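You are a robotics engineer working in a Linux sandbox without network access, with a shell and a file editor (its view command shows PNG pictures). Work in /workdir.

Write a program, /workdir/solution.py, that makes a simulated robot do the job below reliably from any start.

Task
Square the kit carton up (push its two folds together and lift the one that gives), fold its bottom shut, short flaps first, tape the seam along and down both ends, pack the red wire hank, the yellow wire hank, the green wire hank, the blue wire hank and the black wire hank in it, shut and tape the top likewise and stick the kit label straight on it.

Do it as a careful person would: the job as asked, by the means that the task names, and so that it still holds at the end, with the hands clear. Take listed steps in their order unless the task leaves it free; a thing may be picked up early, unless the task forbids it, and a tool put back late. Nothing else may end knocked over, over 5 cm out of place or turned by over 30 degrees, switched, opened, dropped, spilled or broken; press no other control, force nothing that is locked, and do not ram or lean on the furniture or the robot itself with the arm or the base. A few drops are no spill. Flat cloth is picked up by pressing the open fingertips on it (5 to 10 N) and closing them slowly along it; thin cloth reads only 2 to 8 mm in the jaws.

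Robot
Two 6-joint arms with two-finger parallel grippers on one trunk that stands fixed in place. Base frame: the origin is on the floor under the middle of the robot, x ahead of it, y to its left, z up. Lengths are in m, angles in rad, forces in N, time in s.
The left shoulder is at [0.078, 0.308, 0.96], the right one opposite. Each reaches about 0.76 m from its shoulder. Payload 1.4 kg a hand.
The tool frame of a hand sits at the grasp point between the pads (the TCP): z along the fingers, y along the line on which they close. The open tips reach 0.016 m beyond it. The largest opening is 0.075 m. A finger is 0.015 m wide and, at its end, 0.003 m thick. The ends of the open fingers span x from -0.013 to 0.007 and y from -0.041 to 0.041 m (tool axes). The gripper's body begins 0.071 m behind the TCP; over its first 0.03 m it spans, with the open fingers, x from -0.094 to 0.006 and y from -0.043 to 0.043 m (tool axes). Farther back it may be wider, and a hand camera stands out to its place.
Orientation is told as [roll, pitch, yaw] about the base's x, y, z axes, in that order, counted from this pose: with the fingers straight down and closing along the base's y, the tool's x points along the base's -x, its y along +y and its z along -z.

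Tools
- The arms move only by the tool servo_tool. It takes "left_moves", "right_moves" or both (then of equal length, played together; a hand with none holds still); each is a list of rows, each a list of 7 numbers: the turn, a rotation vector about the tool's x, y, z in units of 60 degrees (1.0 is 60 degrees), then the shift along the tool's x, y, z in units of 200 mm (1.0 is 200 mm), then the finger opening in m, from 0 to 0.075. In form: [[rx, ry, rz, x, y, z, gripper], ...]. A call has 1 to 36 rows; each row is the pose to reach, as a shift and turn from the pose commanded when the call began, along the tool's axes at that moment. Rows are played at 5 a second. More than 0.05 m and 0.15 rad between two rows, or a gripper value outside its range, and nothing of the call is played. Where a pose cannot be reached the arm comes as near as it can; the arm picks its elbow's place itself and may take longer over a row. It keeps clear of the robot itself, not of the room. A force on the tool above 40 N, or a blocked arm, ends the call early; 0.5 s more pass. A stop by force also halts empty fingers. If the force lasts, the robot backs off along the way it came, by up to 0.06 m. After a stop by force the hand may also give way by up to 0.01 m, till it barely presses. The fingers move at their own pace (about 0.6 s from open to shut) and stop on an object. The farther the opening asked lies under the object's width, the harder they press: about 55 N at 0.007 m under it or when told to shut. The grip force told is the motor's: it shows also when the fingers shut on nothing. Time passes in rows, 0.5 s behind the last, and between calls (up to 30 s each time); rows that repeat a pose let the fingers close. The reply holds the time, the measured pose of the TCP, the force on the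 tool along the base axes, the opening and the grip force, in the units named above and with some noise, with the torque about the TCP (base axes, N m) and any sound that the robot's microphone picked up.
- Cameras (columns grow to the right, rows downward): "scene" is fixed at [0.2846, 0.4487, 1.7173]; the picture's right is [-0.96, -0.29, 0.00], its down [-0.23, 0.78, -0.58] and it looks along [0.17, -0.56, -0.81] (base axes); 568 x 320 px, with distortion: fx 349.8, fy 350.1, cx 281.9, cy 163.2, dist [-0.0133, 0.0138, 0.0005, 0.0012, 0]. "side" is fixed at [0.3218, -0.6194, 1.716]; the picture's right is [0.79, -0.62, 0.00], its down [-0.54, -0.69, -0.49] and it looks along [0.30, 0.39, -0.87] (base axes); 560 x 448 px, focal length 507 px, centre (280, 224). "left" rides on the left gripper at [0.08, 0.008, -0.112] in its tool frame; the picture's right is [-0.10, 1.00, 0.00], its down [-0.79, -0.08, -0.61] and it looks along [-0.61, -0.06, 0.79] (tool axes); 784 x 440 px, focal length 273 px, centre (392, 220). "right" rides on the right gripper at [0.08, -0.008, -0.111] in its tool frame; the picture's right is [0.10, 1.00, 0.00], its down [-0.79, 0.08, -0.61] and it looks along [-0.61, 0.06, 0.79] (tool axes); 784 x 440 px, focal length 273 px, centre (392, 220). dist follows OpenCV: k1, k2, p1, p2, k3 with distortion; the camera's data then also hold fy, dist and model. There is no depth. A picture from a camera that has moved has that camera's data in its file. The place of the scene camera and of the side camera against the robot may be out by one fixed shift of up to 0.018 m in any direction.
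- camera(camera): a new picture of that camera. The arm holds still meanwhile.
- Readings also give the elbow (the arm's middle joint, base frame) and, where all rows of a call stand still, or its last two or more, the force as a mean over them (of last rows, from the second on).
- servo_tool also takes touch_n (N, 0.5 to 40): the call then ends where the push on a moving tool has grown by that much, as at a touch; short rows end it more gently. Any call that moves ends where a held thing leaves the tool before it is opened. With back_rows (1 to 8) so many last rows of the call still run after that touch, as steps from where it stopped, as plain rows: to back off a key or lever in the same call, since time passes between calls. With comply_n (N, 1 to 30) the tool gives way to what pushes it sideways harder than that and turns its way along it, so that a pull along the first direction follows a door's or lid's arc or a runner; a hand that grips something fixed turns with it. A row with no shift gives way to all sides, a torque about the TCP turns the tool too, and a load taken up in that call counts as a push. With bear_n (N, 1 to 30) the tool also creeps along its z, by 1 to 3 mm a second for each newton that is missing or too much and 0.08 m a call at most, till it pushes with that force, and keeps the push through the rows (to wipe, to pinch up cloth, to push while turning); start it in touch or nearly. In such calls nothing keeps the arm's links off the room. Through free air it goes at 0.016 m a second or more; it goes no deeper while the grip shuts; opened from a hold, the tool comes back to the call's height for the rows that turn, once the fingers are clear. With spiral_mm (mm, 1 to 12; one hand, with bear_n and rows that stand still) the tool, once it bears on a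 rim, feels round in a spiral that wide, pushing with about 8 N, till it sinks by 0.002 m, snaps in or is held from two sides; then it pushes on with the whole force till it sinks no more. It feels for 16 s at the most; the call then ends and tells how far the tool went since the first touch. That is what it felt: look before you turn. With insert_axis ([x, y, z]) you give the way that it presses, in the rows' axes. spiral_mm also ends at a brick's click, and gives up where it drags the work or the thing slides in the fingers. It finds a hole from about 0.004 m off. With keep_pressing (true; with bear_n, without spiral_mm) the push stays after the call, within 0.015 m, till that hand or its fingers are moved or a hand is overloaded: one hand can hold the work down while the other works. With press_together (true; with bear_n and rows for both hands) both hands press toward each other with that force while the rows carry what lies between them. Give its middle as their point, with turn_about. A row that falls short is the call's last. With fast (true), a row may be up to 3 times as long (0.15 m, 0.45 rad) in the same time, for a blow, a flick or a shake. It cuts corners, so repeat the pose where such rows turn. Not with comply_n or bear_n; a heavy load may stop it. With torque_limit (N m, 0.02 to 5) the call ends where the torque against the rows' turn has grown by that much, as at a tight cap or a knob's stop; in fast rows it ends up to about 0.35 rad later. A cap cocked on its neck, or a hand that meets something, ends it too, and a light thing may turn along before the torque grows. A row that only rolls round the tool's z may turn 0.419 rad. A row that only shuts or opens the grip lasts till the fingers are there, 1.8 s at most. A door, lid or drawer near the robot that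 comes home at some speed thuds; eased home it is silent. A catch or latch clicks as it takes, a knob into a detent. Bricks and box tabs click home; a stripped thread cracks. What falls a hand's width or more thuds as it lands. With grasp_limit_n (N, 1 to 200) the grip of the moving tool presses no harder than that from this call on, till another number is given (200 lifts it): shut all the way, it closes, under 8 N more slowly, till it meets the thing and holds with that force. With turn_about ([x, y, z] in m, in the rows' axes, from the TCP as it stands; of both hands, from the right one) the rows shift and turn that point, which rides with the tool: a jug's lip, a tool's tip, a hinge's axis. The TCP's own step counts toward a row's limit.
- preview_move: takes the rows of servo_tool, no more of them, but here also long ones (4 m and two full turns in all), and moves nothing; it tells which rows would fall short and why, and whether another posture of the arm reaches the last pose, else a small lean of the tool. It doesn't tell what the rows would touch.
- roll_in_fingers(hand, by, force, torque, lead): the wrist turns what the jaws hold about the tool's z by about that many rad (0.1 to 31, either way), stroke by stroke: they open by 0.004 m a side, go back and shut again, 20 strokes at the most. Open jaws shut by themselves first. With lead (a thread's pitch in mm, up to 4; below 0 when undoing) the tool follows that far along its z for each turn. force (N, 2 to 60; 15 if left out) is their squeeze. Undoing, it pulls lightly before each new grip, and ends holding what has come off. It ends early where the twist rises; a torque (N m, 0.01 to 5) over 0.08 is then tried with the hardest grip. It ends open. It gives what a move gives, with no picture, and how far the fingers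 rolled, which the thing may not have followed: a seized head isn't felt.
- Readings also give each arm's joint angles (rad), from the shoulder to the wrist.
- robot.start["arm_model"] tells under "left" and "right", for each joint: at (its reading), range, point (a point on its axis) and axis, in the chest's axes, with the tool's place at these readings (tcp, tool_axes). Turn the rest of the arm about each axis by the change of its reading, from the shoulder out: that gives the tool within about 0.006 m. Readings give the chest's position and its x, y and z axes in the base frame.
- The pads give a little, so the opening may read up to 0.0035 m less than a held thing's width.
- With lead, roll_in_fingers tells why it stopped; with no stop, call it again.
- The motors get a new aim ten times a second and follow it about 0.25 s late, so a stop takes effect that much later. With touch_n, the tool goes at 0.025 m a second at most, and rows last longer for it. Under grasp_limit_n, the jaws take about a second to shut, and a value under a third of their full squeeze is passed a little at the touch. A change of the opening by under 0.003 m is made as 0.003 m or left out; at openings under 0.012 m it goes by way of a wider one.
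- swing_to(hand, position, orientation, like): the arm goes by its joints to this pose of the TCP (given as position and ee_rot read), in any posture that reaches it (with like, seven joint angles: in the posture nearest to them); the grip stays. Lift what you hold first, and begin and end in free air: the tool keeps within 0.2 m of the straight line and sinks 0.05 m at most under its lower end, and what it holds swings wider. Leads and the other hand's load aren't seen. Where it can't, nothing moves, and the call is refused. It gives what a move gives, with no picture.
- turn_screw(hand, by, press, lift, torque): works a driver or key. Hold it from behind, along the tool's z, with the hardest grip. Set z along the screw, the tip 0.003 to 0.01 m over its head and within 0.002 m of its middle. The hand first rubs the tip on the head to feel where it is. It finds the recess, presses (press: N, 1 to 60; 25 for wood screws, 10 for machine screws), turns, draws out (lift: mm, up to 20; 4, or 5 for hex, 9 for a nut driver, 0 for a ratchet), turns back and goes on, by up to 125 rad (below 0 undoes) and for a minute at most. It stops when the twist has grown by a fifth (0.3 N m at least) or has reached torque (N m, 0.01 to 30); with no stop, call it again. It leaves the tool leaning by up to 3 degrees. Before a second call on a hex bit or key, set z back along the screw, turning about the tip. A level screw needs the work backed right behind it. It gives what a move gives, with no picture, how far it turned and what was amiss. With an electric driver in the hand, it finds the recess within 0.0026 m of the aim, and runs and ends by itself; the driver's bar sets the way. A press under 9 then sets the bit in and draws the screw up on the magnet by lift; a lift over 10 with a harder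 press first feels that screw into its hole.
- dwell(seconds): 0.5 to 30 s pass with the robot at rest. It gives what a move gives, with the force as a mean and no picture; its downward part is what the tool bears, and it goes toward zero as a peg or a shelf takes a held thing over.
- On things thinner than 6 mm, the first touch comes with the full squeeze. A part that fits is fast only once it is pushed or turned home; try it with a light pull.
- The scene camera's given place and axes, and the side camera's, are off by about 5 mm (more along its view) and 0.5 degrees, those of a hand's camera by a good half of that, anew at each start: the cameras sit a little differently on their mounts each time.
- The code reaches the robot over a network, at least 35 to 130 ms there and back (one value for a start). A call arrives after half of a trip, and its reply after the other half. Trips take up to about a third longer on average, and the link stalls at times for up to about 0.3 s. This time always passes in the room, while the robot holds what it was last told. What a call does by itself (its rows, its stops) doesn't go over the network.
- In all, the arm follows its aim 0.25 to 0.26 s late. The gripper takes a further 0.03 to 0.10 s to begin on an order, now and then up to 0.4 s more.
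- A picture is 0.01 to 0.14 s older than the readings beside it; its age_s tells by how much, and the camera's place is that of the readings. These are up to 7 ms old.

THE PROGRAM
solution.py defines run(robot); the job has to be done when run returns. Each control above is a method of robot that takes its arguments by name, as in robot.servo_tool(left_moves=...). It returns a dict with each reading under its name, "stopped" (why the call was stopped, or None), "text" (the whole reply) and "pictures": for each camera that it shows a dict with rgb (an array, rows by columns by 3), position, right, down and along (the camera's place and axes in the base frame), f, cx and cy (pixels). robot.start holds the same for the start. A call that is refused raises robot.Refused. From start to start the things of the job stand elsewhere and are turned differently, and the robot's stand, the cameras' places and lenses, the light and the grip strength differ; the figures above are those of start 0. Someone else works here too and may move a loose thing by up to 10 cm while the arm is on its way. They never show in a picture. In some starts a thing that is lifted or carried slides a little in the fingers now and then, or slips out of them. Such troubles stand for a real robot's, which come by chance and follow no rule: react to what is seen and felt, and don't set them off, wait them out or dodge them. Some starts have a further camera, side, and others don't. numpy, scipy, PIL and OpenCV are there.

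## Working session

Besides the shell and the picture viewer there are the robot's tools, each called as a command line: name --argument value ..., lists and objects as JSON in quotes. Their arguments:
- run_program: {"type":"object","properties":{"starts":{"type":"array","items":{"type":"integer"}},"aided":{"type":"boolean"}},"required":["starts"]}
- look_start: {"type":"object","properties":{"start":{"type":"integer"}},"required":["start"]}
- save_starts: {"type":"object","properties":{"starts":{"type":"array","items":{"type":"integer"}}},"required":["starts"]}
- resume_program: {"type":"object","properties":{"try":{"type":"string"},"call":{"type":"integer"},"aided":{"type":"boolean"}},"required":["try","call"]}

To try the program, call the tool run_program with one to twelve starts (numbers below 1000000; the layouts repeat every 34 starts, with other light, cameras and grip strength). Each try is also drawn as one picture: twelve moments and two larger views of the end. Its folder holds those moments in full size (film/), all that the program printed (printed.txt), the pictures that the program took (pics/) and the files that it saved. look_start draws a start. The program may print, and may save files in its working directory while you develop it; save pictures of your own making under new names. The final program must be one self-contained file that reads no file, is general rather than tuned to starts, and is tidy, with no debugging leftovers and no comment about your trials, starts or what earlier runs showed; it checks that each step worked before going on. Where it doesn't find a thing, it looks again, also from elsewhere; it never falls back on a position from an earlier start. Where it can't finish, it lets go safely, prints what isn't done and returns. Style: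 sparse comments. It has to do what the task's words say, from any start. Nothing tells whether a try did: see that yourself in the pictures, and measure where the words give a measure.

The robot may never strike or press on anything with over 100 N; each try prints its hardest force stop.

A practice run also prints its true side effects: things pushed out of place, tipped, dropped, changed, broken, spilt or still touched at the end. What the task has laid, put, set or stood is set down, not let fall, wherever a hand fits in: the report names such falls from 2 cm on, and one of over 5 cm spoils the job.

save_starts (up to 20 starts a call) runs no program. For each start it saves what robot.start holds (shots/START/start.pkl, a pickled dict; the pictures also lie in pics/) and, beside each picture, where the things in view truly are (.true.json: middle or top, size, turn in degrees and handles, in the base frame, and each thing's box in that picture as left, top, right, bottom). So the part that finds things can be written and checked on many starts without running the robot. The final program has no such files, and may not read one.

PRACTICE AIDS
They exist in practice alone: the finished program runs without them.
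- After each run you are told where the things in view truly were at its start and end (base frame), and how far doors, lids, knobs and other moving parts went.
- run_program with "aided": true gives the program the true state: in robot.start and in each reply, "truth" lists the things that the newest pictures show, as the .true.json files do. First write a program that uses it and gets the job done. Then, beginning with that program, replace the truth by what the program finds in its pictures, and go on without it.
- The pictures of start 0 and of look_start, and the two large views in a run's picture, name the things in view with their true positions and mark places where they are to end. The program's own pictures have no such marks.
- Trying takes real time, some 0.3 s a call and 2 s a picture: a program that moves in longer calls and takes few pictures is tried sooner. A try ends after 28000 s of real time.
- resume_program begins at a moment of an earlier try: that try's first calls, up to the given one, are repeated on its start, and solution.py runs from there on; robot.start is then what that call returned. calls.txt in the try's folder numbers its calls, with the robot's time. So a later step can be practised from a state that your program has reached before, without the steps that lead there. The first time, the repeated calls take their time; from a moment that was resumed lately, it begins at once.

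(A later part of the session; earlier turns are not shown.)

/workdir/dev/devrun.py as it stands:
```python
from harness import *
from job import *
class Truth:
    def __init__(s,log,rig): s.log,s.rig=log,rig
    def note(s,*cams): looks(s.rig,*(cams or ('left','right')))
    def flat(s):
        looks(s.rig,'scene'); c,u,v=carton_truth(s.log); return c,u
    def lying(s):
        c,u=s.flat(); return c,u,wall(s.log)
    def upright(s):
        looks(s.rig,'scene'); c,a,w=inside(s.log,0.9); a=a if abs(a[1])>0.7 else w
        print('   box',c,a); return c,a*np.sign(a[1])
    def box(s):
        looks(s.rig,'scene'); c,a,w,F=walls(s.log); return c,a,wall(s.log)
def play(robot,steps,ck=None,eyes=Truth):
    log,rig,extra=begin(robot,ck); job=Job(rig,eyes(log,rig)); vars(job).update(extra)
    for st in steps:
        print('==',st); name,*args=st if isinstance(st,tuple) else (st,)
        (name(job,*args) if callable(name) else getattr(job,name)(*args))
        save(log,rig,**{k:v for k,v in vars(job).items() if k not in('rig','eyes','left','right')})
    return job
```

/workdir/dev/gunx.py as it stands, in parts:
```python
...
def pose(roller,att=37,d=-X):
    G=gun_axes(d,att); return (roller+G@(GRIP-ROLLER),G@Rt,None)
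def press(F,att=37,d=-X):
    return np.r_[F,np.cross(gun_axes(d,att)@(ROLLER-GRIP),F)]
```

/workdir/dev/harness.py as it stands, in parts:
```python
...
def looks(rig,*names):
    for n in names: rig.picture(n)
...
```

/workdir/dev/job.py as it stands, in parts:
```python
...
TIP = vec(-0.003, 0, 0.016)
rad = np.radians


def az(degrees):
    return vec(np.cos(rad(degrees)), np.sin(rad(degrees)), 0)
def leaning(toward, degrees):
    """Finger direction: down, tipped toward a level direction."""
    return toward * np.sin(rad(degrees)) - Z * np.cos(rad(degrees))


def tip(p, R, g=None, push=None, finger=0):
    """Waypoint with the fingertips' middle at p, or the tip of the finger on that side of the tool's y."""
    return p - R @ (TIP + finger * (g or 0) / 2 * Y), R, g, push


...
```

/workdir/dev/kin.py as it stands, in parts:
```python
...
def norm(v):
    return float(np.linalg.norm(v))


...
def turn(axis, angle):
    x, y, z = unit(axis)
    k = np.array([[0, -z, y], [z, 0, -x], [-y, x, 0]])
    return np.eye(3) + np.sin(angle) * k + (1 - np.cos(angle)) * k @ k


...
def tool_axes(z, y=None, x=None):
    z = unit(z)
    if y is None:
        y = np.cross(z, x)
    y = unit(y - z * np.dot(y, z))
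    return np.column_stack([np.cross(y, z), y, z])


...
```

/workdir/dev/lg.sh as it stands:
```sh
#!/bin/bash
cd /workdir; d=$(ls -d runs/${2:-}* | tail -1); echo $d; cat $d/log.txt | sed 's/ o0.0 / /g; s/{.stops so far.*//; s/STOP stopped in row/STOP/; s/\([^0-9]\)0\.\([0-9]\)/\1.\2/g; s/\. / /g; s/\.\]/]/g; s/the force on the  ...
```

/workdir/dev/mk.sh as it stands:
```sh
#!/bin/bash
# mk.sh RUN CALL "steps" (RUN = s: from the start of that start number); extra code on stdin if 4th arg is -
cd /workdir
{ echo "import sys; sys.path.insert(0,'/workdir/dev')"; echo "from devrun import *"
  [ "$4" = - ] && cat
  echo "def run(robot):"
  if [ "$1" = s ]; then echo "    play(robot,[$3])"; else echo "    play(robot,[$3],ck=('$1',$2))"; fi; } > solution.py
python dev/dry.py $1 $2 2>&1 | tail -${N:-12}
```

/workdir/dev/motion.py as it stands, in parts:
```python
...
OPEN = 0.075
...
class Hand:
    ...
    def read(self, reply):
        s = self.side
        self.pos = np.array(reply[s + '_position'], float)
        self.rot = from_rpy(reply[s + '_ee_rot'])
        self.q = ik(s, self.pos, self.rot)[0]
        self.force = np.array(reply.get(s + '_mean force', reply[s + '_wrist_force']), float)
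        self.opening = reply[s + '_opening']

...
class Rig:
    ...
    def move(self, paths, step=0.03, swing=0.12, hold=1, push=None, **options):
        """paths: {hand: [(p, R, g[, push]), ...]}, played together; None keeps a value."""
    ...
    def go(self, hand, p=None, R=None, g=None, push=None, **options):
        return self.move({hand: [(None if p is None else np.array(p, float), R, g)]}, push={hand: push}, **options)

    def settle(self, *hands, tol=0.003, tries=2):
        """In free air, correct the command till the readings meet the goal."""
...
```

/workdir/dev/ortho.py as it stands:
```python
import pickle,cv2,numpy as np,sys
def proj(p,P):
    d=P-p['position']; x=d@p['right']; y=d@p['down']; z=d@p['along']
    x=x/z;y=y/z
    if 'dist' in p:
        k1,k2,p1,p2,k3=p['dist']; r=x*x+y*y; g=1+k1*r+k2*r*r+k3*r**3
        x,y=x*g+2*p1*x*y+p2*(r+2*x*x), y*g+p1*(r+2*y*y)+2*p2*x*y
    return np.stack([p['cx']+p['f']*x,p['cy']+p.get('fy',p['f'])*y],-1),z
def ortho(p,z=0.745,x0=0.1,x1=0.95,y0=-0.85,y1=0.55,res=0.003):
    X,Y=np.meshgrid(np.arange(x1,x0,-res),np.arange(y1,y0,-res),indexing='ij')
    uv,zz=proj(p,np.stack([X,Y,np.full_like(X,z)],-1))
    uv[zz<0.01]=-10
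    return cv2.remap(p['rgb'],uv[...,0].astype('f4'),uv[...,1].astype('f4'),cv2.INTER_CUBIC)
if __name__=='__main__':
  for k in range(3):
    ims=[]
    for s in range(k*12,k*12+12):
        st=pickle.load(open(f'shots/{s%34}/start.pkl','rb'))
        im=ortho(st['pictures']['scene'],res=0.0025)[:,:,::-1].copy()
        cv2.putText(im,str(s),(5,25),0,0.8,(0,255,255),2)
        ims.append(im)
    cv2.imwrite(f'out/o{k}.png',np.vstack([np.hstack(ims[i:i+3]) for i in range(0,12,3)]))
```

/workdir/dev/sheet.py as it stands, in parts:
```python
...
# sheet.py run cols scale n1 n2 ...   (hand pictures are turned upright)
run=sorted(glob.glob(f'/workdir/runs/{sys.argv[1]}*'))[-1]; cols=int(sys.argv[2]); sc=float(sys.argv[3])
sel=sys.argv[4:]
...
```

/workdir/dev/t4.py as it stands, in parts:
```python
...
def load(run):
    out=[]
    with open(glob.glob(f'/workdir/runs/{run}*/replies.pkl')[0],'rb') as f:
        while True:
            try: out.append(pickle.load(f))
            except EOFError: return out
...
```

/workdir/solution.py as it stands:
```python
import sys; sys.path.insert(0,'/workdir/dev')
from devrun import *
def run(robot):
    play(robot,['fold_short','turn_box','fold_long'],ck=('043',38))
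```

```bash
cd /workdir; cat >> dev/job.py <<'E'

    def bar(self, along, across, up=0.0, force=0.0, lean=55):
        """The shut left fingers, laid from the left onto the top of the box."""
        c, w = self.on
        s = np.cross(w, Z)
        return tip(c + along * s + across * w + up * Z, tool_axes(leaning(-w, lean) + 0.3 * s, x=-s), 0, -force * Z)

    def hold_flaps(self):
        rig, L, R = self.rig, self.left, self.right
        c, across = self.on
        self.on = vec(*c[:2], c[2] + 0.005), across
        rig.move({L: [self.bar(-0.005, 0.025, 0.008, 2, 40), self.bar(-0.05, 0.02, 0.008, 2), self.bar(-0.055, -0.015, 0.007, 2),
                      self.bar(-0.055, -0.015, 0, 10)]}, step=0.015)
        rig.move({R: [(R.p + 0.04 * Z - 0.03 * across, None, None), (R.p + 0.08 * Z - 0.12 * across, None, OPEN)]})
        self.eyes.note('scene', 'left')

    def take_gun(self):
        rig, R = self.rig, self.right
        o, G = self.eyes.gun()
        self.rest = o + G @ GRIP, G @ GUN_HAND
        p, rot = self.rest
        rig.move({R: [(p + 0.12 * Z, rot, OPEN), (p + 0.06 * Z, rot, OPEN)]})
        rig.settle(R)
        rig.go(R, p, step=0.015)
        rig.go(R, g=0, hold=3)
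        R.weight = 4.5, GUN_HAND.T @ (vec(-0.005, -0.01, 0.026) - GRIP)
        rig.go(R, p + 0.2 * Z)
E
python - <<'E'
s=open('/workdir/dev/job.py').read()
s=s.replace("rad = np.radians\n","""rad = np.radians
ROLLER, GRIP = vec(0.105, -0.062, 0.028), vec(-0.095, -0.026, 0.026)
GUN_HAND = tool_axes(vec(np.sin(rad(40)), 0, -np.cos(rad(40))), y=Y)
""")
open('/workdir/dev/job.py','w').write(s)
s=open('/workdir/dev/devrun.py').read()
s=s.replace("    def box(s):","""    def gun(s):
        G=turn(Z,rad(7)); return vec(0.459,-0.526,TABLE),G
    def box(s):""")
s=s.replace("from job import *","from gunx import pose,press,gun_axes\nfrom job import *")
open('/workdir/dev/devrun.py','w').write(s)
E
grep -n "tape" runs/016_start20/log.txt | head -2 | cut -c1-250
dev/mk.sh 047 60 "'hold_flaps','take_gun',hover" - <<'E'
def hover(job):
    rig,L,R=job.rig,job.left,job.right; c,w=job.on; s=np.cross(w,Z)
    rig.move({R:[pose(c+0.08*s-0.15*w+0.07*Z,30),pose(c+0.08*s+0.04*Z,30)]}); rig.settle(R)
    looks(rig,'scene','side','left','right')
E
```

```text
4:[{'name': 'red tape gun', 'centre': [0.459, -0.526, 0.769], 'size': [0.307, 0.125, 0.058], 'yaw': 7.0, 'tilt': 0, 'foot_top_z': [0.74, 0.798], 'handles': [[0.368, -0.554, 0.769]]}]
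12:[{'name': 'red tape gun', 'centre': [0.459, -0.525, 0.77], 'size': [0.307, 0.125, 0.058], 'yaw': 6.0, 'tilt': 1, 'foot_top_z': [0.739, 0.801], 'handles': [[0.368, -0.552, 0.769]]}]
0 line 193 gap 0.03 {'l': 0.55}
6 line 5 gap 0.119 {'r': -0.25}
dry run ok
```

```bash
cd /workdir; sed -i 's/return vec(0.459,-0.526,TABLE),G/return vec(0.459,-0.526,TABLE)+G@vec(0.0345,0.008,0),G/' dev/devrun.py; python dev/dry.py 047 60 | tail -1
```

```text
dry run ok
```

resume_program --try "runs/047_start20" --call 60 --aided true

```text
start 20: the program ran to its end; ended at 133 s after 15 calls; force stops 0; side effects: kit carton back bottom is still touched; tape gun is still touched; kit carton front bottom is still touched; picture: runs/048_start20/film.png
truly, at the start (base frame, m): kit carton middle [0.497, -0.132, 0.742], turned -83.0 degrees; wire hank middle [0.654, -0.028, 0.753], turned -131.0 degrees; kit carton inside top [0.458, -0.137, 0.813], turned -83.0 degrees; wire hank middle [0.385, 0.316, 0.753], turned -86.0 degrees; wire hank middle [0.45, 0.219, 0.753], turned 1.0 degrees; wire hank middle [0.305, -0.012, 0.753], turned -104.0 degrees; wire hank middle [0.444, 0.095, 0.753], turned 32.0 degrees; kit label middle [0.598, 0.134, 0.815], turned -96.0 degrees; kit carton left bottom flap middle [0.416, -0.112, 0.748], turned to 0.0 degrees (shut 90.0, open 0.0); kit carton front bottom flap middle [0.416, -0.142, 0.742], turned to 0.0 degrees (shut 90.0, open 0.0); kit carton back bottom flap middle [0.434, -0.281, 0.751], turned to 0.0 degrees (shut 90.0, open 0.0); kit carton left wall middle [0.493, -0.102, 0.748], turned to 2.0 degrees (shut 90.0, open 0.0); kit carton right bottom flap middle [0.442, -0.31, 0.744], turned to -0.0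 degrees (shut 90.0, open 0.0); kit carton back wall middle [0.515, -0.27, 0.751], turned to 178.0 degrees (shut 90.0, open 0.0); kit carton right wall middle [0.518, -0.3, 0.744], turned to 2.0 degrees (shut 90.0, open 0.0); kit carton left top flap middle [0.57, -0.092, 0.748], turned to 0.0 degrees (shut 90.0, open 0.0)
truly, at the end (base frame, m): kit carton middle [0.439, -0.058, 0.856], turned 179.0 degrees; wire hank middle [0.654, -0.028, 0.753], turned -131.0 degrees; kit carton inside top [0.438, -0.129, 0.896], turned 179.0 degrees; wire hank middle [0.385, 0.316, 0.753], turned -86.0 degrees; wire hank middle [0.45, 0.219, 0.753], turned 1.0 degrees; wire hank middle [0.305, -0.012, 0.753], turned -104.0 degrees; wire hank middle [0.444, 0.095, 0.753], turned 32.0 degrees; kit label middle [0.598, 0.134, 0.815], turned -96.0 degrees; kit carton right bottom flap middle [0.375, -0.127, 0.898], turned to 90.0 degrees (shut 90.0, open 0.0); kit carton front bottom flap middle [0.439, -0.093, 0.904], turned to 86.5 degrees (shut 90.0, open 0.0); kit carton back bottom flap middle [0.444, -0.166, 0.902], turned to 90.3 degrees (shut 90.0, open 0.0); kit carton right wall middle [0.34, -0.129, 0.856], turned to 92.6 degrees (shut 90.0, open 0.0); red tape gun middle [0.501, -0.13, 1.088], turned 1.0 degrees; kit carton back wall middle [0.444, -0.201, 0.856], turned to 87.4 degrees (shut 90.0, open 0.0); kit carton left bottom flap middle [0.508, -0.132, 0.898], turned to 90.0 degrees (shut 90.0, open 0.0); kit carton right top flap middle [0.34, -0.128, 0.779], turned to -0.0 degrees (shut 90.0, open 0.0)
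truly, parts that move: kit carton left bottom flap turns from 90 (shut) to 0 (open) degrees: 0 at the start, 0 to 152.1 on the way, 90 at the end; kit carton front bottom flap turns from 90 (shut) to 0 (open) degrees: 0 at the start, -0.6 to 90.3 on the way, 86.5 at the end; kit carton back bottom flap turns from 90 (shut) to 0 (open) degrees: 0 at the start, -5.9 to 90.3 on the way, 90.3 at the end; kit carton left wall turns from 90 (shut) to 0 (open) degrees: 2 at the start, 2 to 92.6 on the way, 92.6 at the end; kit carton right bottom flap turns from 90 (shut) to 0 (open) degrees: -0 at the start, -0 to 151.5 on the way, 90 at the end; kit carton back wall turns from 90 (shut) to 0 (open) degrees: 178 at the start, 87.4 to 178 on the way, 87.4 at the end; kit carton right wall turns from 90 (shut) to 0 (open) degrees: 2 at the start, 2 to 92.6 on the way, 92.6 at the end; kit carton left top flap turns from 90 (shut) to 0 (open) degrees: 0 at the start, 0 to 0 on the way, -0 at the end
```

```bash
cd /workdir; dev/lg.sh; python dev/sheet.py 048 3 0.65
```

```text
runs/048_start20
== hold_flaps
#61 t112.5  L[.392 -.127 .92 ][-1 -.18 .27] F[-1 6 17] e[9 2 7][-1 -1 2]
      C[.439, -.052, .856] yaw179.0 tilt90 FBF=86 KBF=90 LBF=90 LW=93 RBF=90 RW=93
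#62 t114.7  R[.44 -.273 .999][.57 -.23 -.15] F[-11 4 -5] o.0747 e[1 -2 1][0 0 0]
      C[.439, -.056, .856] yaw179.0 tilt90 FBF=86 KBF=90 LBF=90 LW=93 RBF=90 RW=93
#63 cam scene (1.5s)
#64 cam left (1.1s)
CHECKPOINT 64
== take_gun
#65 t118.4  R[.399 -.551 .823][.01 -.69 .11] F[0 -0 4] o.0747 e[-2 0 -4][0 0 0]
      C[.439, -.057, .856] yaw179.0 tilt90 FBF=86 KBF=90 LBF=90 RBF=90 RW=93
#66 t119.5  R[.403 -.55 .824][0 -.7 .12] F[6 -8 -2] o.0747 e[1 1 -2][0 0 0]
#67 t121.1  R[.402 -.55 .764][0 -.7 .13] F[-0 -1 5] o.0747 e[0 1 -2][0 0 1]
#68 t122.9  R[.403 -.551 .765][-0 -.7 .14] F[-0 -2 5] o.022 e[1 1 -1][0 0 1]
#69 t125.4  R[.406 -.55 .972][-.02 -.72 .15] F[1 -0 -8] o.0217 e[5 1 6][-1 -1 1]
CHECKPOINT 69
== <function hover at 0x7ff36663fa60>
#70 t131.3  R[.458 -.121 1.139][.75 .72 -1.01] F[13 -3 2] o.0217 e[1 3 3][0 -1 1]
      C[.439, -.058, .856] yaw179.0 tilt90 FBF=86 KBF=90 LBF=90 RBF=90 RW=93
#71 t132.3  R[.458 -.123 1.135][.73 .73 -1.04] F[13 -1 2] o.0217 e[1 1 -1][0 0 0]
#72 cam scene (1.1s)
#73 cam side (1.0s)
#74 cam left (1.1s)
#75 cam right (1.4s)
CHECKPOINT 75
/workdir/runs/048_start20 6
```

View /workdir/out/a.png

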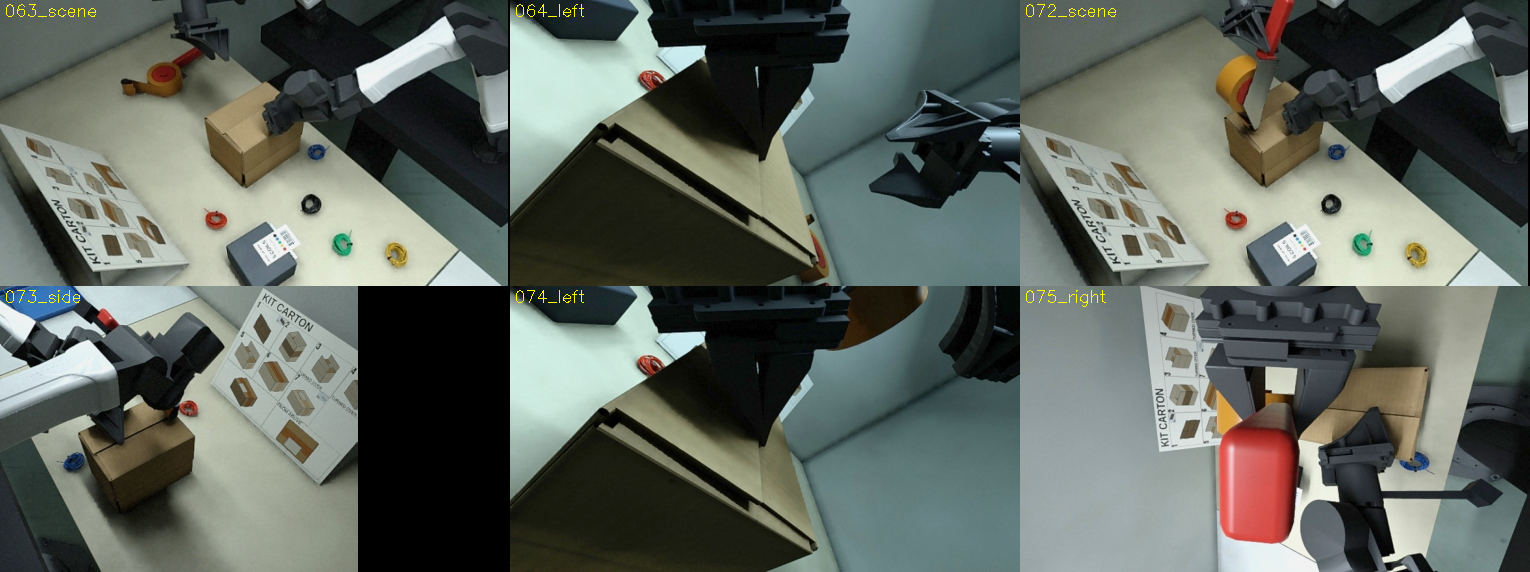

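```bash
cd /workdir; dev/mk.sh 048 75 "exp" - <<'E'
def exp(job):
    rig,L,R=job.rig,job.left,job.right; c=vec(0.441,-0.13,0.904); s,w=X,Y
    at=lambda a,up,att=30,f=0:(*pose(c+a*s+(0.012+up)*Z,att),press(-f*Z,att))
    rig.move({R:[at(0.085,0.01),at(0.085,0,30,8)]},step=0.005,hold=4)
    looks(rig,'scene')
    rig.move({R:[at(0.0,0,35,8)]},step=0.01)
    looks(rig,'scene','side','right')
    rig.move({R:[at(0.0,0.03,35)]},step=0.01)
    looks(rig,'scene','side')
E
```

```text
dry run ok
```

resume_program --try "runs/048_start20" --call 75 --aided true

```text
start 20: the program ran to its end; ended at 141 s after 9 calls; force stops 0; side effects: kit carton back bottom is still touched; tape gun is still touched; picture: runs/049_start20/film.png
truly, at the start (base frame, m): kit carton middle [0.497, -0.132, 0.742], turned -83.0 degrees; wire hank middle [0.654, -0.028, 0.753], turned -131.0 degrees; kit carton inside top [0.458, -0.137, 0.813], turned -83.0 degrees; wire hank middle [0.385, 0.316, 0.753], turned -86.0 degrees; wire hank middle [0.45, 0.219, 0.753], turned 1.0 degrees; wire hank middle [0.305, -0.012, 0.753], turned -104.0 degrees; wire hank middle [0.444, 0.095, 0.753], turned 32.0 degrees; kit label middle [0.598, 0.134, 0.815], turned -96.0 degrees; kit carton left bottom flap middle [0.416, -0.112, 0.748], turned to 0.0 degrees (shut 90.0, open 0.0); kit carton front bottom flap middle [0.416, -0.142, 0.742], turned to 0.0 degrees (shut 90.0, open 0.0); kit carton back bottom flap middle [0.434, -0.281, 0.751], turned to 0.0 degrees (shut 90.0, open 0.0); kit carton left wall middle [0.493, -0.102, 0.748], turned to 2.0 degrees (shut 90.0, open 0.0); kit carton right bottom flap middle [0.442, -0.31, 0.744], turned to -0.0 degrees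 (shut 90.0, open 0.0); kit carton back wall middle [0.515, -0.27, 0.751], turned to 178.0 degrees (shut 90.0, open 0.0); kit carton right wall middle [0.518, -0.3, 0.744], turned to 2.0 degrees (shut 90.0, open 0.0); kit carton left top flap middle [0.57, -0.092, 0.748], turned to 0.0 degrees (shut 90.0, open 0.0)
truly, at the end (base frame, m): kit carton middle [0.439, -0.058, 0.856], turned 179.0 degrees; wire hank middle [0.654, -0.028, 0.753], turned -131.0 degrees; kit carton inside top [0.438, -0.13, 0.896], turned 179.0 degrees; wire hank middle [0.385, 0.316, 0.753], turned -86.0 degrees; wire hank middle [0.45, 0.219, 0.753], turned 1.0 degrees; wire hank middle [0.305, -0.012, 0.753], turned -104.0 degrees; wire hank middle [0.444, 0.095, 0.753], turned 32.0 degrees; kit label middle [0.598, 0.134, 0.815], turned -96.0 degrees; kit carton right bottom flap middle [0.375, -0.128, 0.898], turned to 90.2 degrees (shut 90.0, open 0.0); kit carton front bottom flap middle [0.439, -0.094, 0.902], turned to 90.3 degrees (shut 90.0, open 0.0); kit carton back bottom flap middle [0.444, -0.166, 0.902], turned to 90.4 degrees (shut 90.0, open 0.0); kit carton right wall middle [0.34, -0.129, 0.856], turned to 92.6 degrees (shut 90.0, open 0.0); red tape gun middle [0.407, -0.141, 1.088], turned -3.0 degrees; kit carton back wall middle [0.444, -0.202, 0.856], turned to 87.4 degrees (shut 90.0, open 0.0); kit carton left bottom flap middle [0.508, -0.132, 0.898], turned to 90.0 degrees (shut 90.0, open 0.0); kit carton right top flap middle [0.34, -0.129, 0.779], turned to -0.0 degrees (shut 90.0, open 0.0)
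truly, parts that move: kit carton left bottom flap turns from 90 (shut) to 0 (open) degrees: 0 at the start, 0 to 90.1 on the way, 90 at the end; kit carton front bottom flap turns from 90 (shut) to 0 (open) degrees: 0 at the start, 0 to 90.3 on the way, 90.3 at the end; kit carton back bottom flap turns from 90 (shut) to 0 (open) degrees: 0 at the start, 0 to 90.4 on the way, 90.4 at the end; kit carton left wall turns from 90 (shut) to 0 (open) degrees: 2 at the start, 2 to 92.6 on the way, 92.6 at the end; kit carton right bottom flap turns from 90 (shut) to 0 (open) degrees: -0 at the start, -0 to 90.2 on the way, 90.2 at the end; kit carton back wall turns from 90 (shut) to 0 (open) degrees: 178 at the start, 87.4 to 178 on the way, 87.4 at the end; kit carton right wall turns from 90 (shut) to 0 (open) degrees: 2 at the start, 2 to 92.6 on the way, 92.6 at the end; kit carton left top flap turns from 90 (shut) to 0 (open) degrees: 0 at the start, 0 to 0 on the way, 0 at the end
```

```bash
cd /workdir; dev/lg.sh; cat > dev/crop.py <<'E'
import sys,cv2,numpy as np,glob,os,pickle
from ortho import proj
# crop.py run x y z half_m cols [numbers|cams] : pictures cut round a point
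run=sorted(glob.glob(f'/workdir/runs/{sys.argv[1]}*'))[-1]; P=np.array(sys.argv[2:5],float); half=float(sys.argv[5]); cols=int(sys.argv[6]); sel=sys.argv[7:]
fs=sorted(glob.glob(run+'/c*.jpg'),key=lambda f:int(os.path.basename(f)[1:].split('_')[0])); ims=[]; S=min(500,1560//cols)
cams=[s for s in sel if s.isalpha()]; nums=[s.split('-') for s in sel if not s.isalpha()]
for f in fs:
    b=os.path.basename(f); n=int(b[1:].split('_')[0])
    if cams and not any(c in b for c in cams) or nums and not any(int(a[0])<=n<=int(a[-1]) for a in nums): continue
    p=pickle.load(open(f[:-3]+'pkl','rb')); im=cv2.imread(f); al=P-p['position']; d=np.linalg.norm(al); al/=d
    r=np.cross(al,[0,0,1.]); r/=np.linalg.norm(r); dn=np.cross(al,r); g=np.linspace(-half,half,S)
    uv,z=proj(p,P+g[None,:,None]*r+g[:,None,None]*dn); uv[z<0.01]=-9
    o=cv2.remap(im,uv[...,0].astype('f4'),uv[...,1].astype('f4'),cv2.INTER_CUBIC); o=(np.clip(o/max(np.percentile(o,97),60),0,1.1)**0.8*225).astype('u1')
    cv2.putText(o,b[1:-4],(4,16),0,0.55,(0,255,255),1); ims.append(o)
while len(ims)%cols: ims.append(ims[0]*0)
cv2.imwrite('/workdir/out/a.png',np.vstack([np.hstack(ims[i:i+cols]) for i in range(0,len(ims),cols)]))
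E
python dev/crop.py 049 .46 -.13 .91 .14 4
```

```text
runs/049_start20
== <function exp at 0x7f047063fa60>
#76 t135.4  R[.456 -.129 1.108][.73 .72 -1.04] F[8 -0 7] o.0217 e[-2 -1 1][0 0 0] {'heard': 'rip'}
      C[.439, -.058, .856] yaw179.0 tilt90 FBF=90 KBF=90 LBF=90 RBF=90 RW=93
#77 cam scene (1.4s)
#78 t138.7  R[.36 -.13 1.1 ][.83 .66 -.98] F[7 -3 6] o.0217 e[4 -2 0][-1 -1 -1] {'heard': 'rip, rip'}
#79 cam scene (1.2s)
#80 cam side (1.0s)
#81 cam right (1.1s)
#82 t140.5  R[.36 -.131 1.13 ][.81 .66 -1.01] F[-7 1 -9] o.0217 e[4 -3 0][-1 0 -1]
#83 cam scene (1.1s)
#84 cam side (1.1s)
CHECKPOINT 84
```

View /workdir/out/a.png

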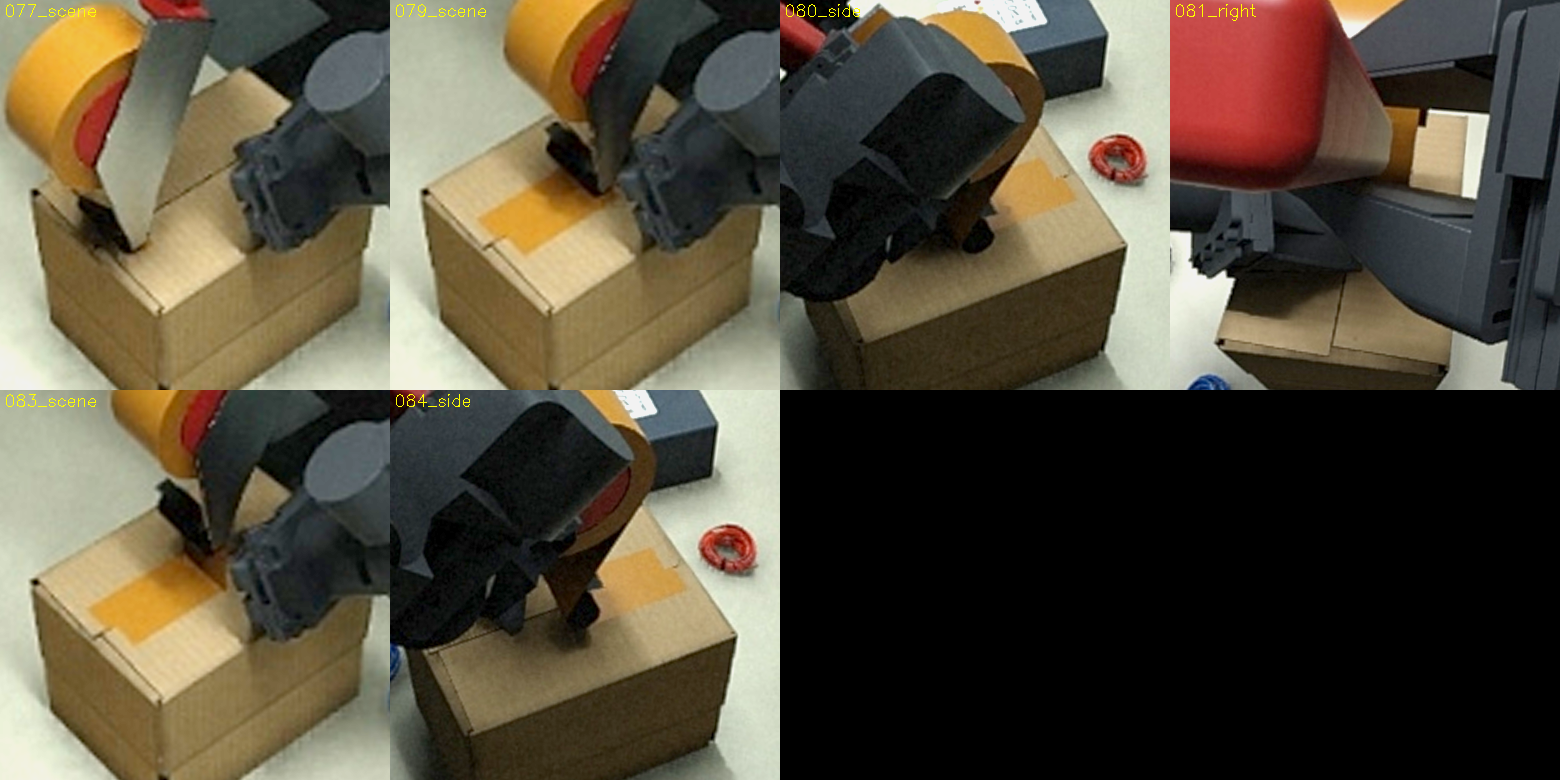

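```bash
cd /workdir; dev/mk.sh 049 84 "exp,cut" - <<'E'
c=vec(0.441,-0.13,0.904); s,w=X,Y
at=lambda a,up,att=30,f=0,g=0:(*pose(c+a*s+(0.012+up)*Z,att),press(-f*Z+g*s,att))
def exp(job):
    rig,L,R=job.rig,job.left,job.right; job.on=c,w
    rig.move({R:[at(0.0,0.005,35),at(0.0,0,35,8)]},step=0.005)
    rig.move({L:[job.bar(-0.055,-0.01,0.012),job.bar(-0.055,0.05,0.015),job.bar(0,0.05,0.015),job.bar(0,0.05,0,14)]},step=0.02)
    rig.move({R:[at(-0.085,0,50,8)]},step=0.01)
    looks(rig,'scene')
    rig.move({R:[at(-0.1,0,55,6),at(-0.11,-0.004,55,4,3),at(-0.114,-0.014,55,0,6)]},step=0.005)
    rig.move({R:[at(-0.114,-0.06,55,0,7)]},step=0.005)
    looks(rig,'scene','left','right')
def cut(job):
    rig,L,R=job.rig,job.left,job.right
    for att in(45,35,25,15):
        rig.move({R:[at(-0.114,-0.06,att,0,7)]},swing=0.05)
    looks(rig,'scene','left','right')
    rig.move({R:[at(-0.14,-0.06,20)]},step=0.01)
    rig.move({R:[at(-0.14,0.03,30)]},step=0.01)
    looks(rig,'scene','left','right')
E
```

```text
dry run ok
```

resume_program --try "runs/049_start20" --call 84 --aided true

```text
start 20: the program ran to its end; ended at 169 s after 21 calls; force stops 0; side effects: kit carton front bottom is still touched; tape gun is still touched; picture: runs/050_start20/film.png
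truly, at the start (base frame, m): kit carton middle [0.497, -0.132, 0.742], turned -83.0 degrees; wire hank middle [0.654, -0.028, 0.753], turned -131.0 degrees; kit carton inside top [0.458, -0.137, 0.813], turned -83.0 degrees; wire hank middle [0.385, 0.316, 0.753], turned -86.0 degrees; wire hank middle [0.45, 0.219, 0.753], turned 1.0 degrees; wire hank middle [0.305, -0.012, 0.753], turned -104.0 degrees; wire hank middle [0.444, 0.095, 0.753], turned 32.0 degrees; kit label middle [0.598, 0.134, 0.815], turned -96.0 degrees; kit carton left bottom flap middle [0.416, -0.112, 0.748], turned to 0.0 degrees (shut 90.0, open 0.0); kit carton front bottom flap middle [0.416, -0.142, 0.742], turned to 0.0 degrees (shut 90.0, open 0.0); kit carton back bottom flap middle [0.434, -0.281, 0.751], turned to 0.0 degrees (shut 90.0, open 0.0); kit carton left wall middle [0.493, -0.102, 0.748], turned to 2.0 degrees (shut 90.0, open 0.0); kit carton right bottom flap middle [0.442, -0.31, 0.744], turned to -0.0 degrees (shut 90.0, open 0.0); kit carton back wall middle [0.515, -0.27, 0.751], turned to 178.0 degrees (shut 90.0, open 0.0); kit carton right wall middle [0.518, -0.3, 0.744], turned to 2.0 degrees (shut 90.0, open 0.0); kit carton left top flap middle [0.57, -0.092, 0.748], turned to 0.0 degrees (shut 90.0, open 0.0)
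truly, at the end (base frame, m): kit carton middle [0.439, -0.056, 0.856], turned 179.0 degrees; wire hank middle [0.654, -0.028, 0.753], turned -131.0 degrees; kit carton inside top [0.438, -0.128, 0.896], turned 179.0 degrees; wire hank middle [0.385, 0.316, 0.753], turned -86.0 degrees; wire hank middle [0.45, 0.219, 0.753], turned 1.0 degrees; wire hank middle [0.305, -0.012, 0.753], turned -104.0 degrees; wire hank middle [0.444, 0.095, 0.753], turned 32.0 degrees; kit label middle [0.598, 0.134, 0.815], turned -96.0 degrees; kit carton front bottom flap middle [0.439, -0.092, 0.902], turned to 90.3 degrees (shut 90.0, open 0.0); red tape gun middle [0.275, -0.135, 1.091], turned 1.0 degrees; kit carton right bottom flap middle [0.375, -0.126, 0.898], turned to 90.0 degrees (shut 90.0, open 0.0); kit carton left bottom flap middle [0.508, -0.13, 0.898], turned to 90.0 degrees (shut 90.0, open 0.0); kit carton back bottom flap middle [0.444, -0.164, 0.902], turned to 90.3 degrees (shut 90.0, open 0.0); kit carton right wall middle [0.34, -0.127, 0.856], turned to 92.5 degrees (shut 90.0, open 0.0); kit carton left wall middle [0.543, -0.129, 0.856], turned to 92.5 degrees (shut 90.0, open 0.0); kit carton front top flap middle [0.439, -0.055, 0.775], turned to -1.2 degrees (shut 90.0, open 0.0)
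truly, parts that move: kit carton left bottom flap turns from 90 (shut) to 0 (open) degrees: 0 at the start, 0 to 90 on the way, 90 at the end; kit carton front bottom flap turns from 90 (shut) to 0 (open) degrees: 0 at the start, 0 to 90.3 on the way, 90.3 at the end; kit carton back bottom flap turns from 90 (shut) to 0 (open) degrees: 0 at the start, 0 to 90.4 on the way, 90.3 at the end; kit carton left wall turns from 90 (shut) to 0 (open) degrees: 2 at the start, 2 to 92.6 on the way, 92.5 at the end; kit carton right bottom flap turns from 90 (shut) to 0 (open) degrees: -0 at the start, -0 to 90.2 on the way, 90 at the end; kit carton back wall turns from 90 (shut) to 0 (open) degrees: 178 at the start, 87.4 to 178 on the way, 87.4 at the end; kit carton right wall turns from 90 (shut) to 0 (open) degrees: 2 at the start, 2 to 92.6 on the way, 92.5 at the end; kit carton left top flap turns from 90 (shut) to 0 (open) degrees: 0 at the start, 0 to 0 on the way, 0 at the end
```

```bash
cd /workdir; dev/lg.sh; python dev/crop.py 050 .38 -.13 .89 .14 4
```

```text
runs/050_start20
== <function exp at 0x7fbbbdc3bc40>
#85 t143.0  R[.358 -.13 1.101][.82 .66 -1 ] F[5 -3 8] o.0217 e[3 -2 1][-1 0 -2]
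      C[.439, -.058, .856] yaw179.0 tilt90 FBF=90 KBF=90 LBF=90 RBF=90 RW=93
#86 t146.5  L[.431 -.068 .915][-1 -.16 .22] F[-2 2 19] e[-3 0 3][-1 0 -1]
      C[.439, -.055, .856] yaw179.0 tilt90 FBF=90 FTF=-1 KBF=90 LBF=90 LW=93 RBF=90 RW=93
#87 t150.1  R[.229 -.128 1.07 ][1.07 .51 -.85] F[5 -3 7] o.0217 e[3 0 -2][-1 0 -1] {'heard': 'rip, rip'}
      C[.439, -.056, .856] yaw179.0 tilt90 FBF=90 FTF=-1 KBF=90 LBF=90 LW=93 RBF=90 RW=93
#88 cam scene (1.7s)
#89 t153.8  R[.202 -.135 1.06 ][1.22 .35 -.85] F[2 -3 2] o.0217 e[18 -7 13][-2 -7 -5] {'heard': 'rip'}
#90 t156.6  R[.209 -.135 1.032][1.31 .3 -.84] F[0 -1 2] o.0217 e[25 -7 32][-1 -12 -6] {'heard': 'snap'}
#91 cam scene (1.3s)
#92 cam left (1.2s)
#93 cam right (1.2s)
CHECKPOINT 93
== <function cut at 0x7fbbb7ce3b00>
#94 t158.6  R[.24 -.134 1.05 ][1.2 .35 -.84] F[-3 3 -10] o.0217 e[29 -6 28][-3 -16 -3]
#95 t160.3  R[.273 -.133 1.07 ][1.09 .44 -.85] F[-5 5 -10] o.0217 e[32 -5 29][-3 -18 -1]
#96 t161.9  R[.31 -.131 1.085][.98 .53 -.88] F[-5 4 -8] o.0217 e[35 -3 33][-2 -21 0]
#97 t163.5  R[.349 -.129 1.097][.89 .63 -.9 ] F[-7 4 -7] o.0217 e[39 -1 38][0 -24 2]
#98 cam scene (1.3s)
#99 cam left (1.3s)
#100 cam right (1.3s)
#101 t165.8  R[.286 -.124 1.098][.9 .68 -.88] F[5 -3 7] o.0217 e[20 4 42][2 -17 2] {'heard': 'rip'}
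#102 t168.4  R[.233 -.128 1.138][.73 .73 -1.03] F[2 0 -8] o.0217 e[0 1 1][0 0 0] {'heard': 'rip'}
      C[.439, -.056, .856] yaw179.0 tilt90 FBF=90 FTF=-1 KBF=90 LBF=90 LW=92 RBF=90 RW=92
#103 cam scene (1.3s)
#104 cam left (1.1s)
#105 cam right (1.2s)
CHECKPOINT 105
```

View /workdir/out/a.png

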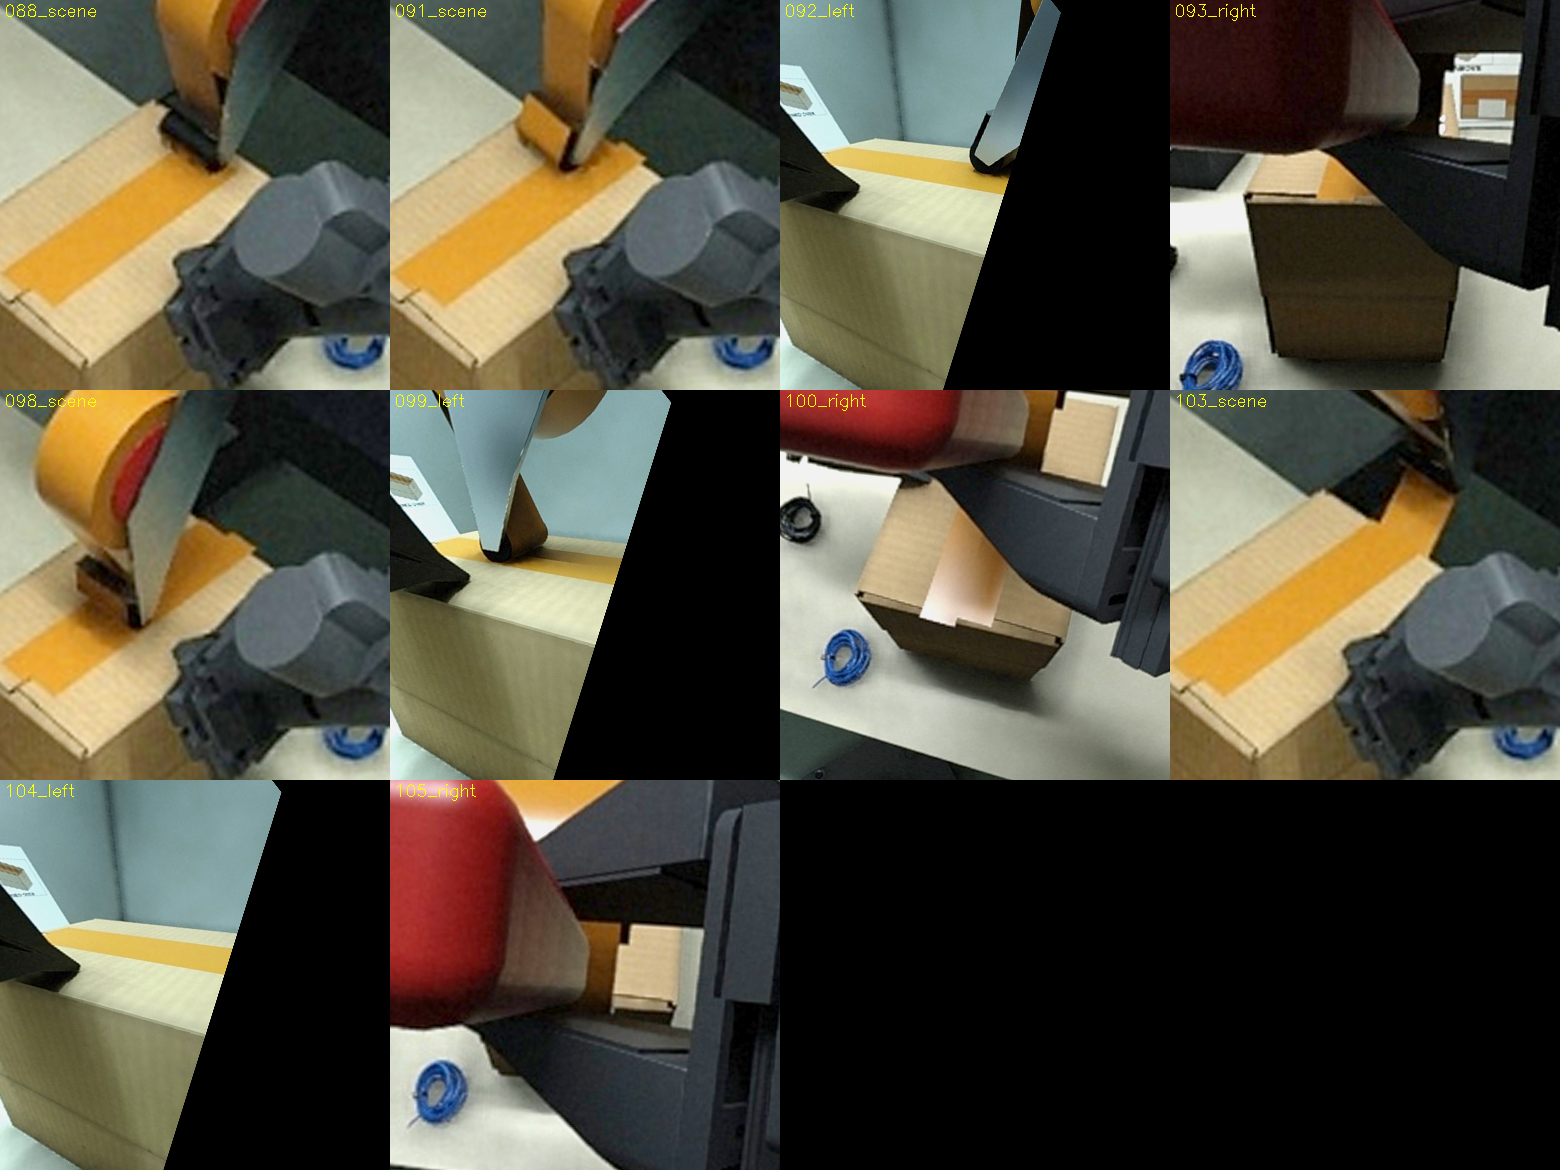

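```bash
cd /workdir; cat > /tmp/x.py <<'E'
c=vec(0.441,-0.129,0.904); s,w=X,Y
at=lambda a,up,att=30,f=0,g=0:(*pose(c+a*s+(0.012+up)*Z,att),press(-f*Z+g*s,att))
def roller(job):
    R=job.right; G=R.rot@GUN_HAND.T; p=R.pos+G@(ROLLER-GRIP)
    print('      roller',((p-c)*1000).round(),'att',round(np.degrees(np.arctan2(G[0,0],-G[2,0]))),'roll',round(np.degrees(np.arcsin(G[2,2]))),'yaw',round(np.degrees(np.arcsin(G[0,2]))))
def mv(job,*ps,**k):
    job.rig.move({job.right:list(ps)},**k); roller(job)
E
(cat /tmp/x.py; cat <<'E'
def exp(job):
    rig,L,R=job.rig,job.left,job.right; job.on=c,w
    mv(job,at(0.0,0.005,35),at(0.0,0,35,8),step=0.005)
    rig.move({L:[job.bar(-0.055,-0.01,0.012),job.bar(-0.06,0.052,0.015),job.bar(-0.06,0.052,0,14)]},step=0.02)
    mv(job,at(-0.085,0,50,8),step=0.01)
def edge(job):
    rig=job.rig
    mv(job,at(-0.1,0,50,3),at(-0.14,0,52),step=0.01); looks(rig,'left')
    mv(job,at(-0.14,-0.06,55),step=0.01); looks(rig,'left')
def wallp(job):
    rig=job.rig
    mv(job,at(-0.112,-0.06,55),step=0.005); looks(rig,'left')
    mv(job,at(-0.112,-0.06,55,0,5),hold=4); looks(rig,'left')
def cut(job):
    rig,L,R=job.rig,job.left,job.right
    for att in(45,35,25,15):
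        mv(job,at(-0.112,-0.06,att,0,4),swing=0.05)
    looks(rig,'left')
    mv(job,at(-0.14,-0.06,20),step=0.01); looks(rig,'left')
    mv(job,at(-0.14,0.03,30),step=0.01)
    looks(rig,'left','right')
E
) | dev/mk.sh 049 84 "exp,edge,wallp,cut" -
```

```text
  File "/workdir/solution.py", line 18, in edge
    mv(job,at(-0.14,-0.06,55),step=0.01); looks(rig,'left')
    ~~^^^^^^^^^^^^^^^^^^^^^^^^^^^^^^^^^^
  File "/workdir/solution.py", line 9, in mv
    job.rig.move({job.right:list(ps)},**k); roller(job)
    ~~~~~~~~~~~~^^^^^^^^^^^^^^^^^^^^^^^^^^
  File "/workdir/dev/dry.py", line 42, in move
    return old(self,paths,**k)
  File "/workdir/dev/motion.py", line 129, in move
    raise Failed(f'the {h.side} hand cannot reach {poses[h][worst + 1][0].round(3)} {v[worst][0].round(2)}')
motion.Failed: the right hand cannot reach [ 0.158 -0.127  1.   ] [ 0.43 -1.62  2.91  0.72 -0.5   1.85]
4 line 9 gap 0.122 {'r': -0.09}
```

resume_program --try "runs/049_start20" --call 84 --aided true

```text
start 20: the program crashed; ended at 152 s after 5 calls; force stops 0; side effects: kit carton front bottom is still touched; tape gun is still touched; picture: runs/051_start20/film.png
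truly, at the start (base frame, m): kit carton middle [0.497, -0.132, 0.742], turned -83.0 degrees; wire hank middle [0.654, -0.028, 0.753], turned -131.0 degrees; kit carton inside top [0.458, -0.137, 0.813], turned -83.0 degrees; wire hank middle [0.385, 0.316, 0.753], turned -86.0 degrees; wire hank middle [0.45, 0.219, 0.753], turned 1.0 degrees; wire hank middle [0.305, -0.012, 0.753], turned -104.0 degrees; wire hank middle [0.444, 0.095, 0.753], turned 32.0 degrees; kit label middle [0.598, 0.134, 0.815], turned -96.0 degrees; kit carton left bottom flap middle [0.416, -0.112, 0.748], turned to 0.0 degrees (shut 90.0, open 0.0); kit carton front bottom flap middle [0.416, -0.142, 0.742], turned to 0.0 degrees (shut 90.0, open 0.0); kit carton back bottom flap middle [0.434, -0.281, 0.751], turned to 0.0 degrees (shut 90.0, open 0.0); kit carton left wall middle [0.493, -0.102, 0.748], turned to 2.0 degrees (shut 90.0, open 0.0); kit carton right bottom flap middle [0.442, -0.31, 0.744], turned to -0.0 degrees (shut 90.0, open 0.0); kit carton back wall middle [0.515, -0.27, 0.751], turned to 178.0 degrees (shut 90.0, open 0.0); kit carton right wall middle [0.518, -0.3, 0.744], turned to 2.0 degrees (shut 90.0, open 0.0); kit carton left top flap middle [0.57, -0.092, 0.748], turned to 0.0 degrees (shut 90.0, open 0.0)
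truly, at the end (base frame, m): kit carton middle [0.439, -0.055, 0.856], turned 179.0 degrees; wire hank middle [0.654, -0.028, 0.753], turned -131.0 degrees; kit carton inside top [0.438, -0.127, 0.896], turned 179.0 degrees; wire hank middle [0.385, 0.316, 0.753], turned -86.0 degrees; wire hank middle [0.45, 0.219, 0.753], turned 1.0 degrees; wire hank middle [0.305, -0.012, 0.753], turned -104.0 degrees; wire hank middle [0.444, 0.095, 0.753], turned 32.0 degrees; kit label middle [0.598, 0.134, 0.815], turned -96.0 degrees; kit carton right bottom flap middle [0.375, -0.125, 0.898], turned to 90.0 degrees (shut 90.0, open 0.0); kit carton front bottom flap middle [0.439, -0.091, 0.902], turned to 90.3 degrees (shut 90.0, open 0.0); red tape gun middle [0.223, -0.134, 1.043], turned 1.0 degrees; kit carton right wall middle [0.34, -0.126, 0.856], turned to 92.6 degrees (shut 90.0, open 0.0); kit carton back bottom flap middle [0.444, -0.163, 0.902], turned to 90.3 degrees (shut 90.0, open 0.0); kit carton left bottom flap middle [0.508, -0.129, 0.898], turned to 90.0 degrees (shut 90.0, open 0.0); kit carton front top flap middle [0.439, -0.055, 0.775], turned to -0.3 degrees (shut 90.0, open 0.0); kit carton right top flap middle [0.34, -0.126, 0.779], turned to -0.0 degrees (shut 90.0, open 0.0)
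truly, parts that move: kit carton left bottom flap turns from 90 (shut) to 0 (open) degrees: 0 at the start, 0 to 90 on the way, 90 at the end; kit carton front bottom flap turns from 90 (shut) to 0 (open) degrees: 0 at the start, 0 to 90.3 on the way, 90.3 at the end; kit carton back bottom flap turns from 90 (shut) to 0 (open) degrees: 0 at the start, 0 to 90.4 on the way, 90.3 at the end; kit carton left wall turns from 90 (shut) to 0 (open) degrees: 2 at the start, 2 to 2 on the way, 2 at the end; kit carton right bottom flap turns from 90 (shut) to 0 (open) degrees: -0 at the start, -0 to 90.2 on the way, 90 at the end; kit carton back wall turns from 90 (shut) to 0 (open) degrees: 178 at the start, 87.4 to 178 on the way, 87.4 at the end; kit carton right wall turns from 90 (shut) to 0 (open) degrees: 2 at the start, 2 to 92.6 on the way, 92.6 at the end; kit carton left top flap turns from 90 (shut) to 0 (open) degrees: 0 at the start, 0 to 0 on the way, 0 at the end
Traceback (most recent call last):
  File "solution.py", line 32, in run
    play(robot,[exp,edge,wallp,cut],ck=('049',84))
    ~~~~^^^^^^^^^^^^^^^^^^^^^^^^^^^^^^^^^^^^^^^^^^
  File "/workdir/dev/devrun.py", line 22, in play
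    (name(job,*args) if callable(name) else getattr(job,name)(*args))
     ~~~~^^^^^^^^^^^
  File "solution.py", line 18, in edge
    mv(job,at(-0.14,-0.06,55),step=0.01); looks(rig,'left')
    ~~^^^^^^^^^^^^^^^^^^^^^^^^^^^^^^^^^^
  File "solution.py", line 9, in mv
    job.rig.move({job.right:list(ps)},**k); roller(job)
    ~~~~~~~~~~~~^^^^^^^^^^^^^^^^^^^^^^^^^^
  File "/workdir/dev/motion.py", line 129, in move
    raise Failed(f'the {h.side} hand cannot reach {poses[h][worst + 1][0].round(3)} {v[worst][0].round(2)}')
motion.Failed: the right hand cannot reach [ 0.158 -0.127  1.   ] [ 0.43 -1.62  2.91  0.72 -0.5   1.85]
```

```bash
cd /workdir; dev/lg.sh | grep -v "^      C"; python dev/crop.py 051 .335 -.13 .885 .1 4
```

```text
runs/051_start20
== <function exp at 0x7fbf715b7ba0>
#85 t143.2  R[.358 -.129 1.101][.82 .66 -1 ] F[6 -3 8] o.0217 e[2 -2 1][-1 0 -1]
      roller [ 3 -7 13] att 35 roll 1 yaw -1
#86 t146.2  L[.374 -.066 .916][-1 -.17 .23] F[-2 2 19] e[0 -1 4][-1 -1 -1]
#87 t149.9  R[.229 -.128 1.07 ][1.07 .51 -.84] F[5 -3 6] o.0217 e[3 -1 -2][-1 0 -1] {'heard': 'rip, rip, rip'}
      roller [-82  -4  10] att 50 roll 1 yaw -1
CHECKPOINT 87
== <function edge at 0x7fbf715b7c40>
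#88 t152.2  R[.166 -.127 1.071][1.12 .49 -.81] F[3 -2 -1] o.0217 e[1 0 3][0 0 0] {'heard': 'rip'}
      roller [-138    1   16] att 52 roll 0 yaw 0
#89 cam left (1.2s)
```

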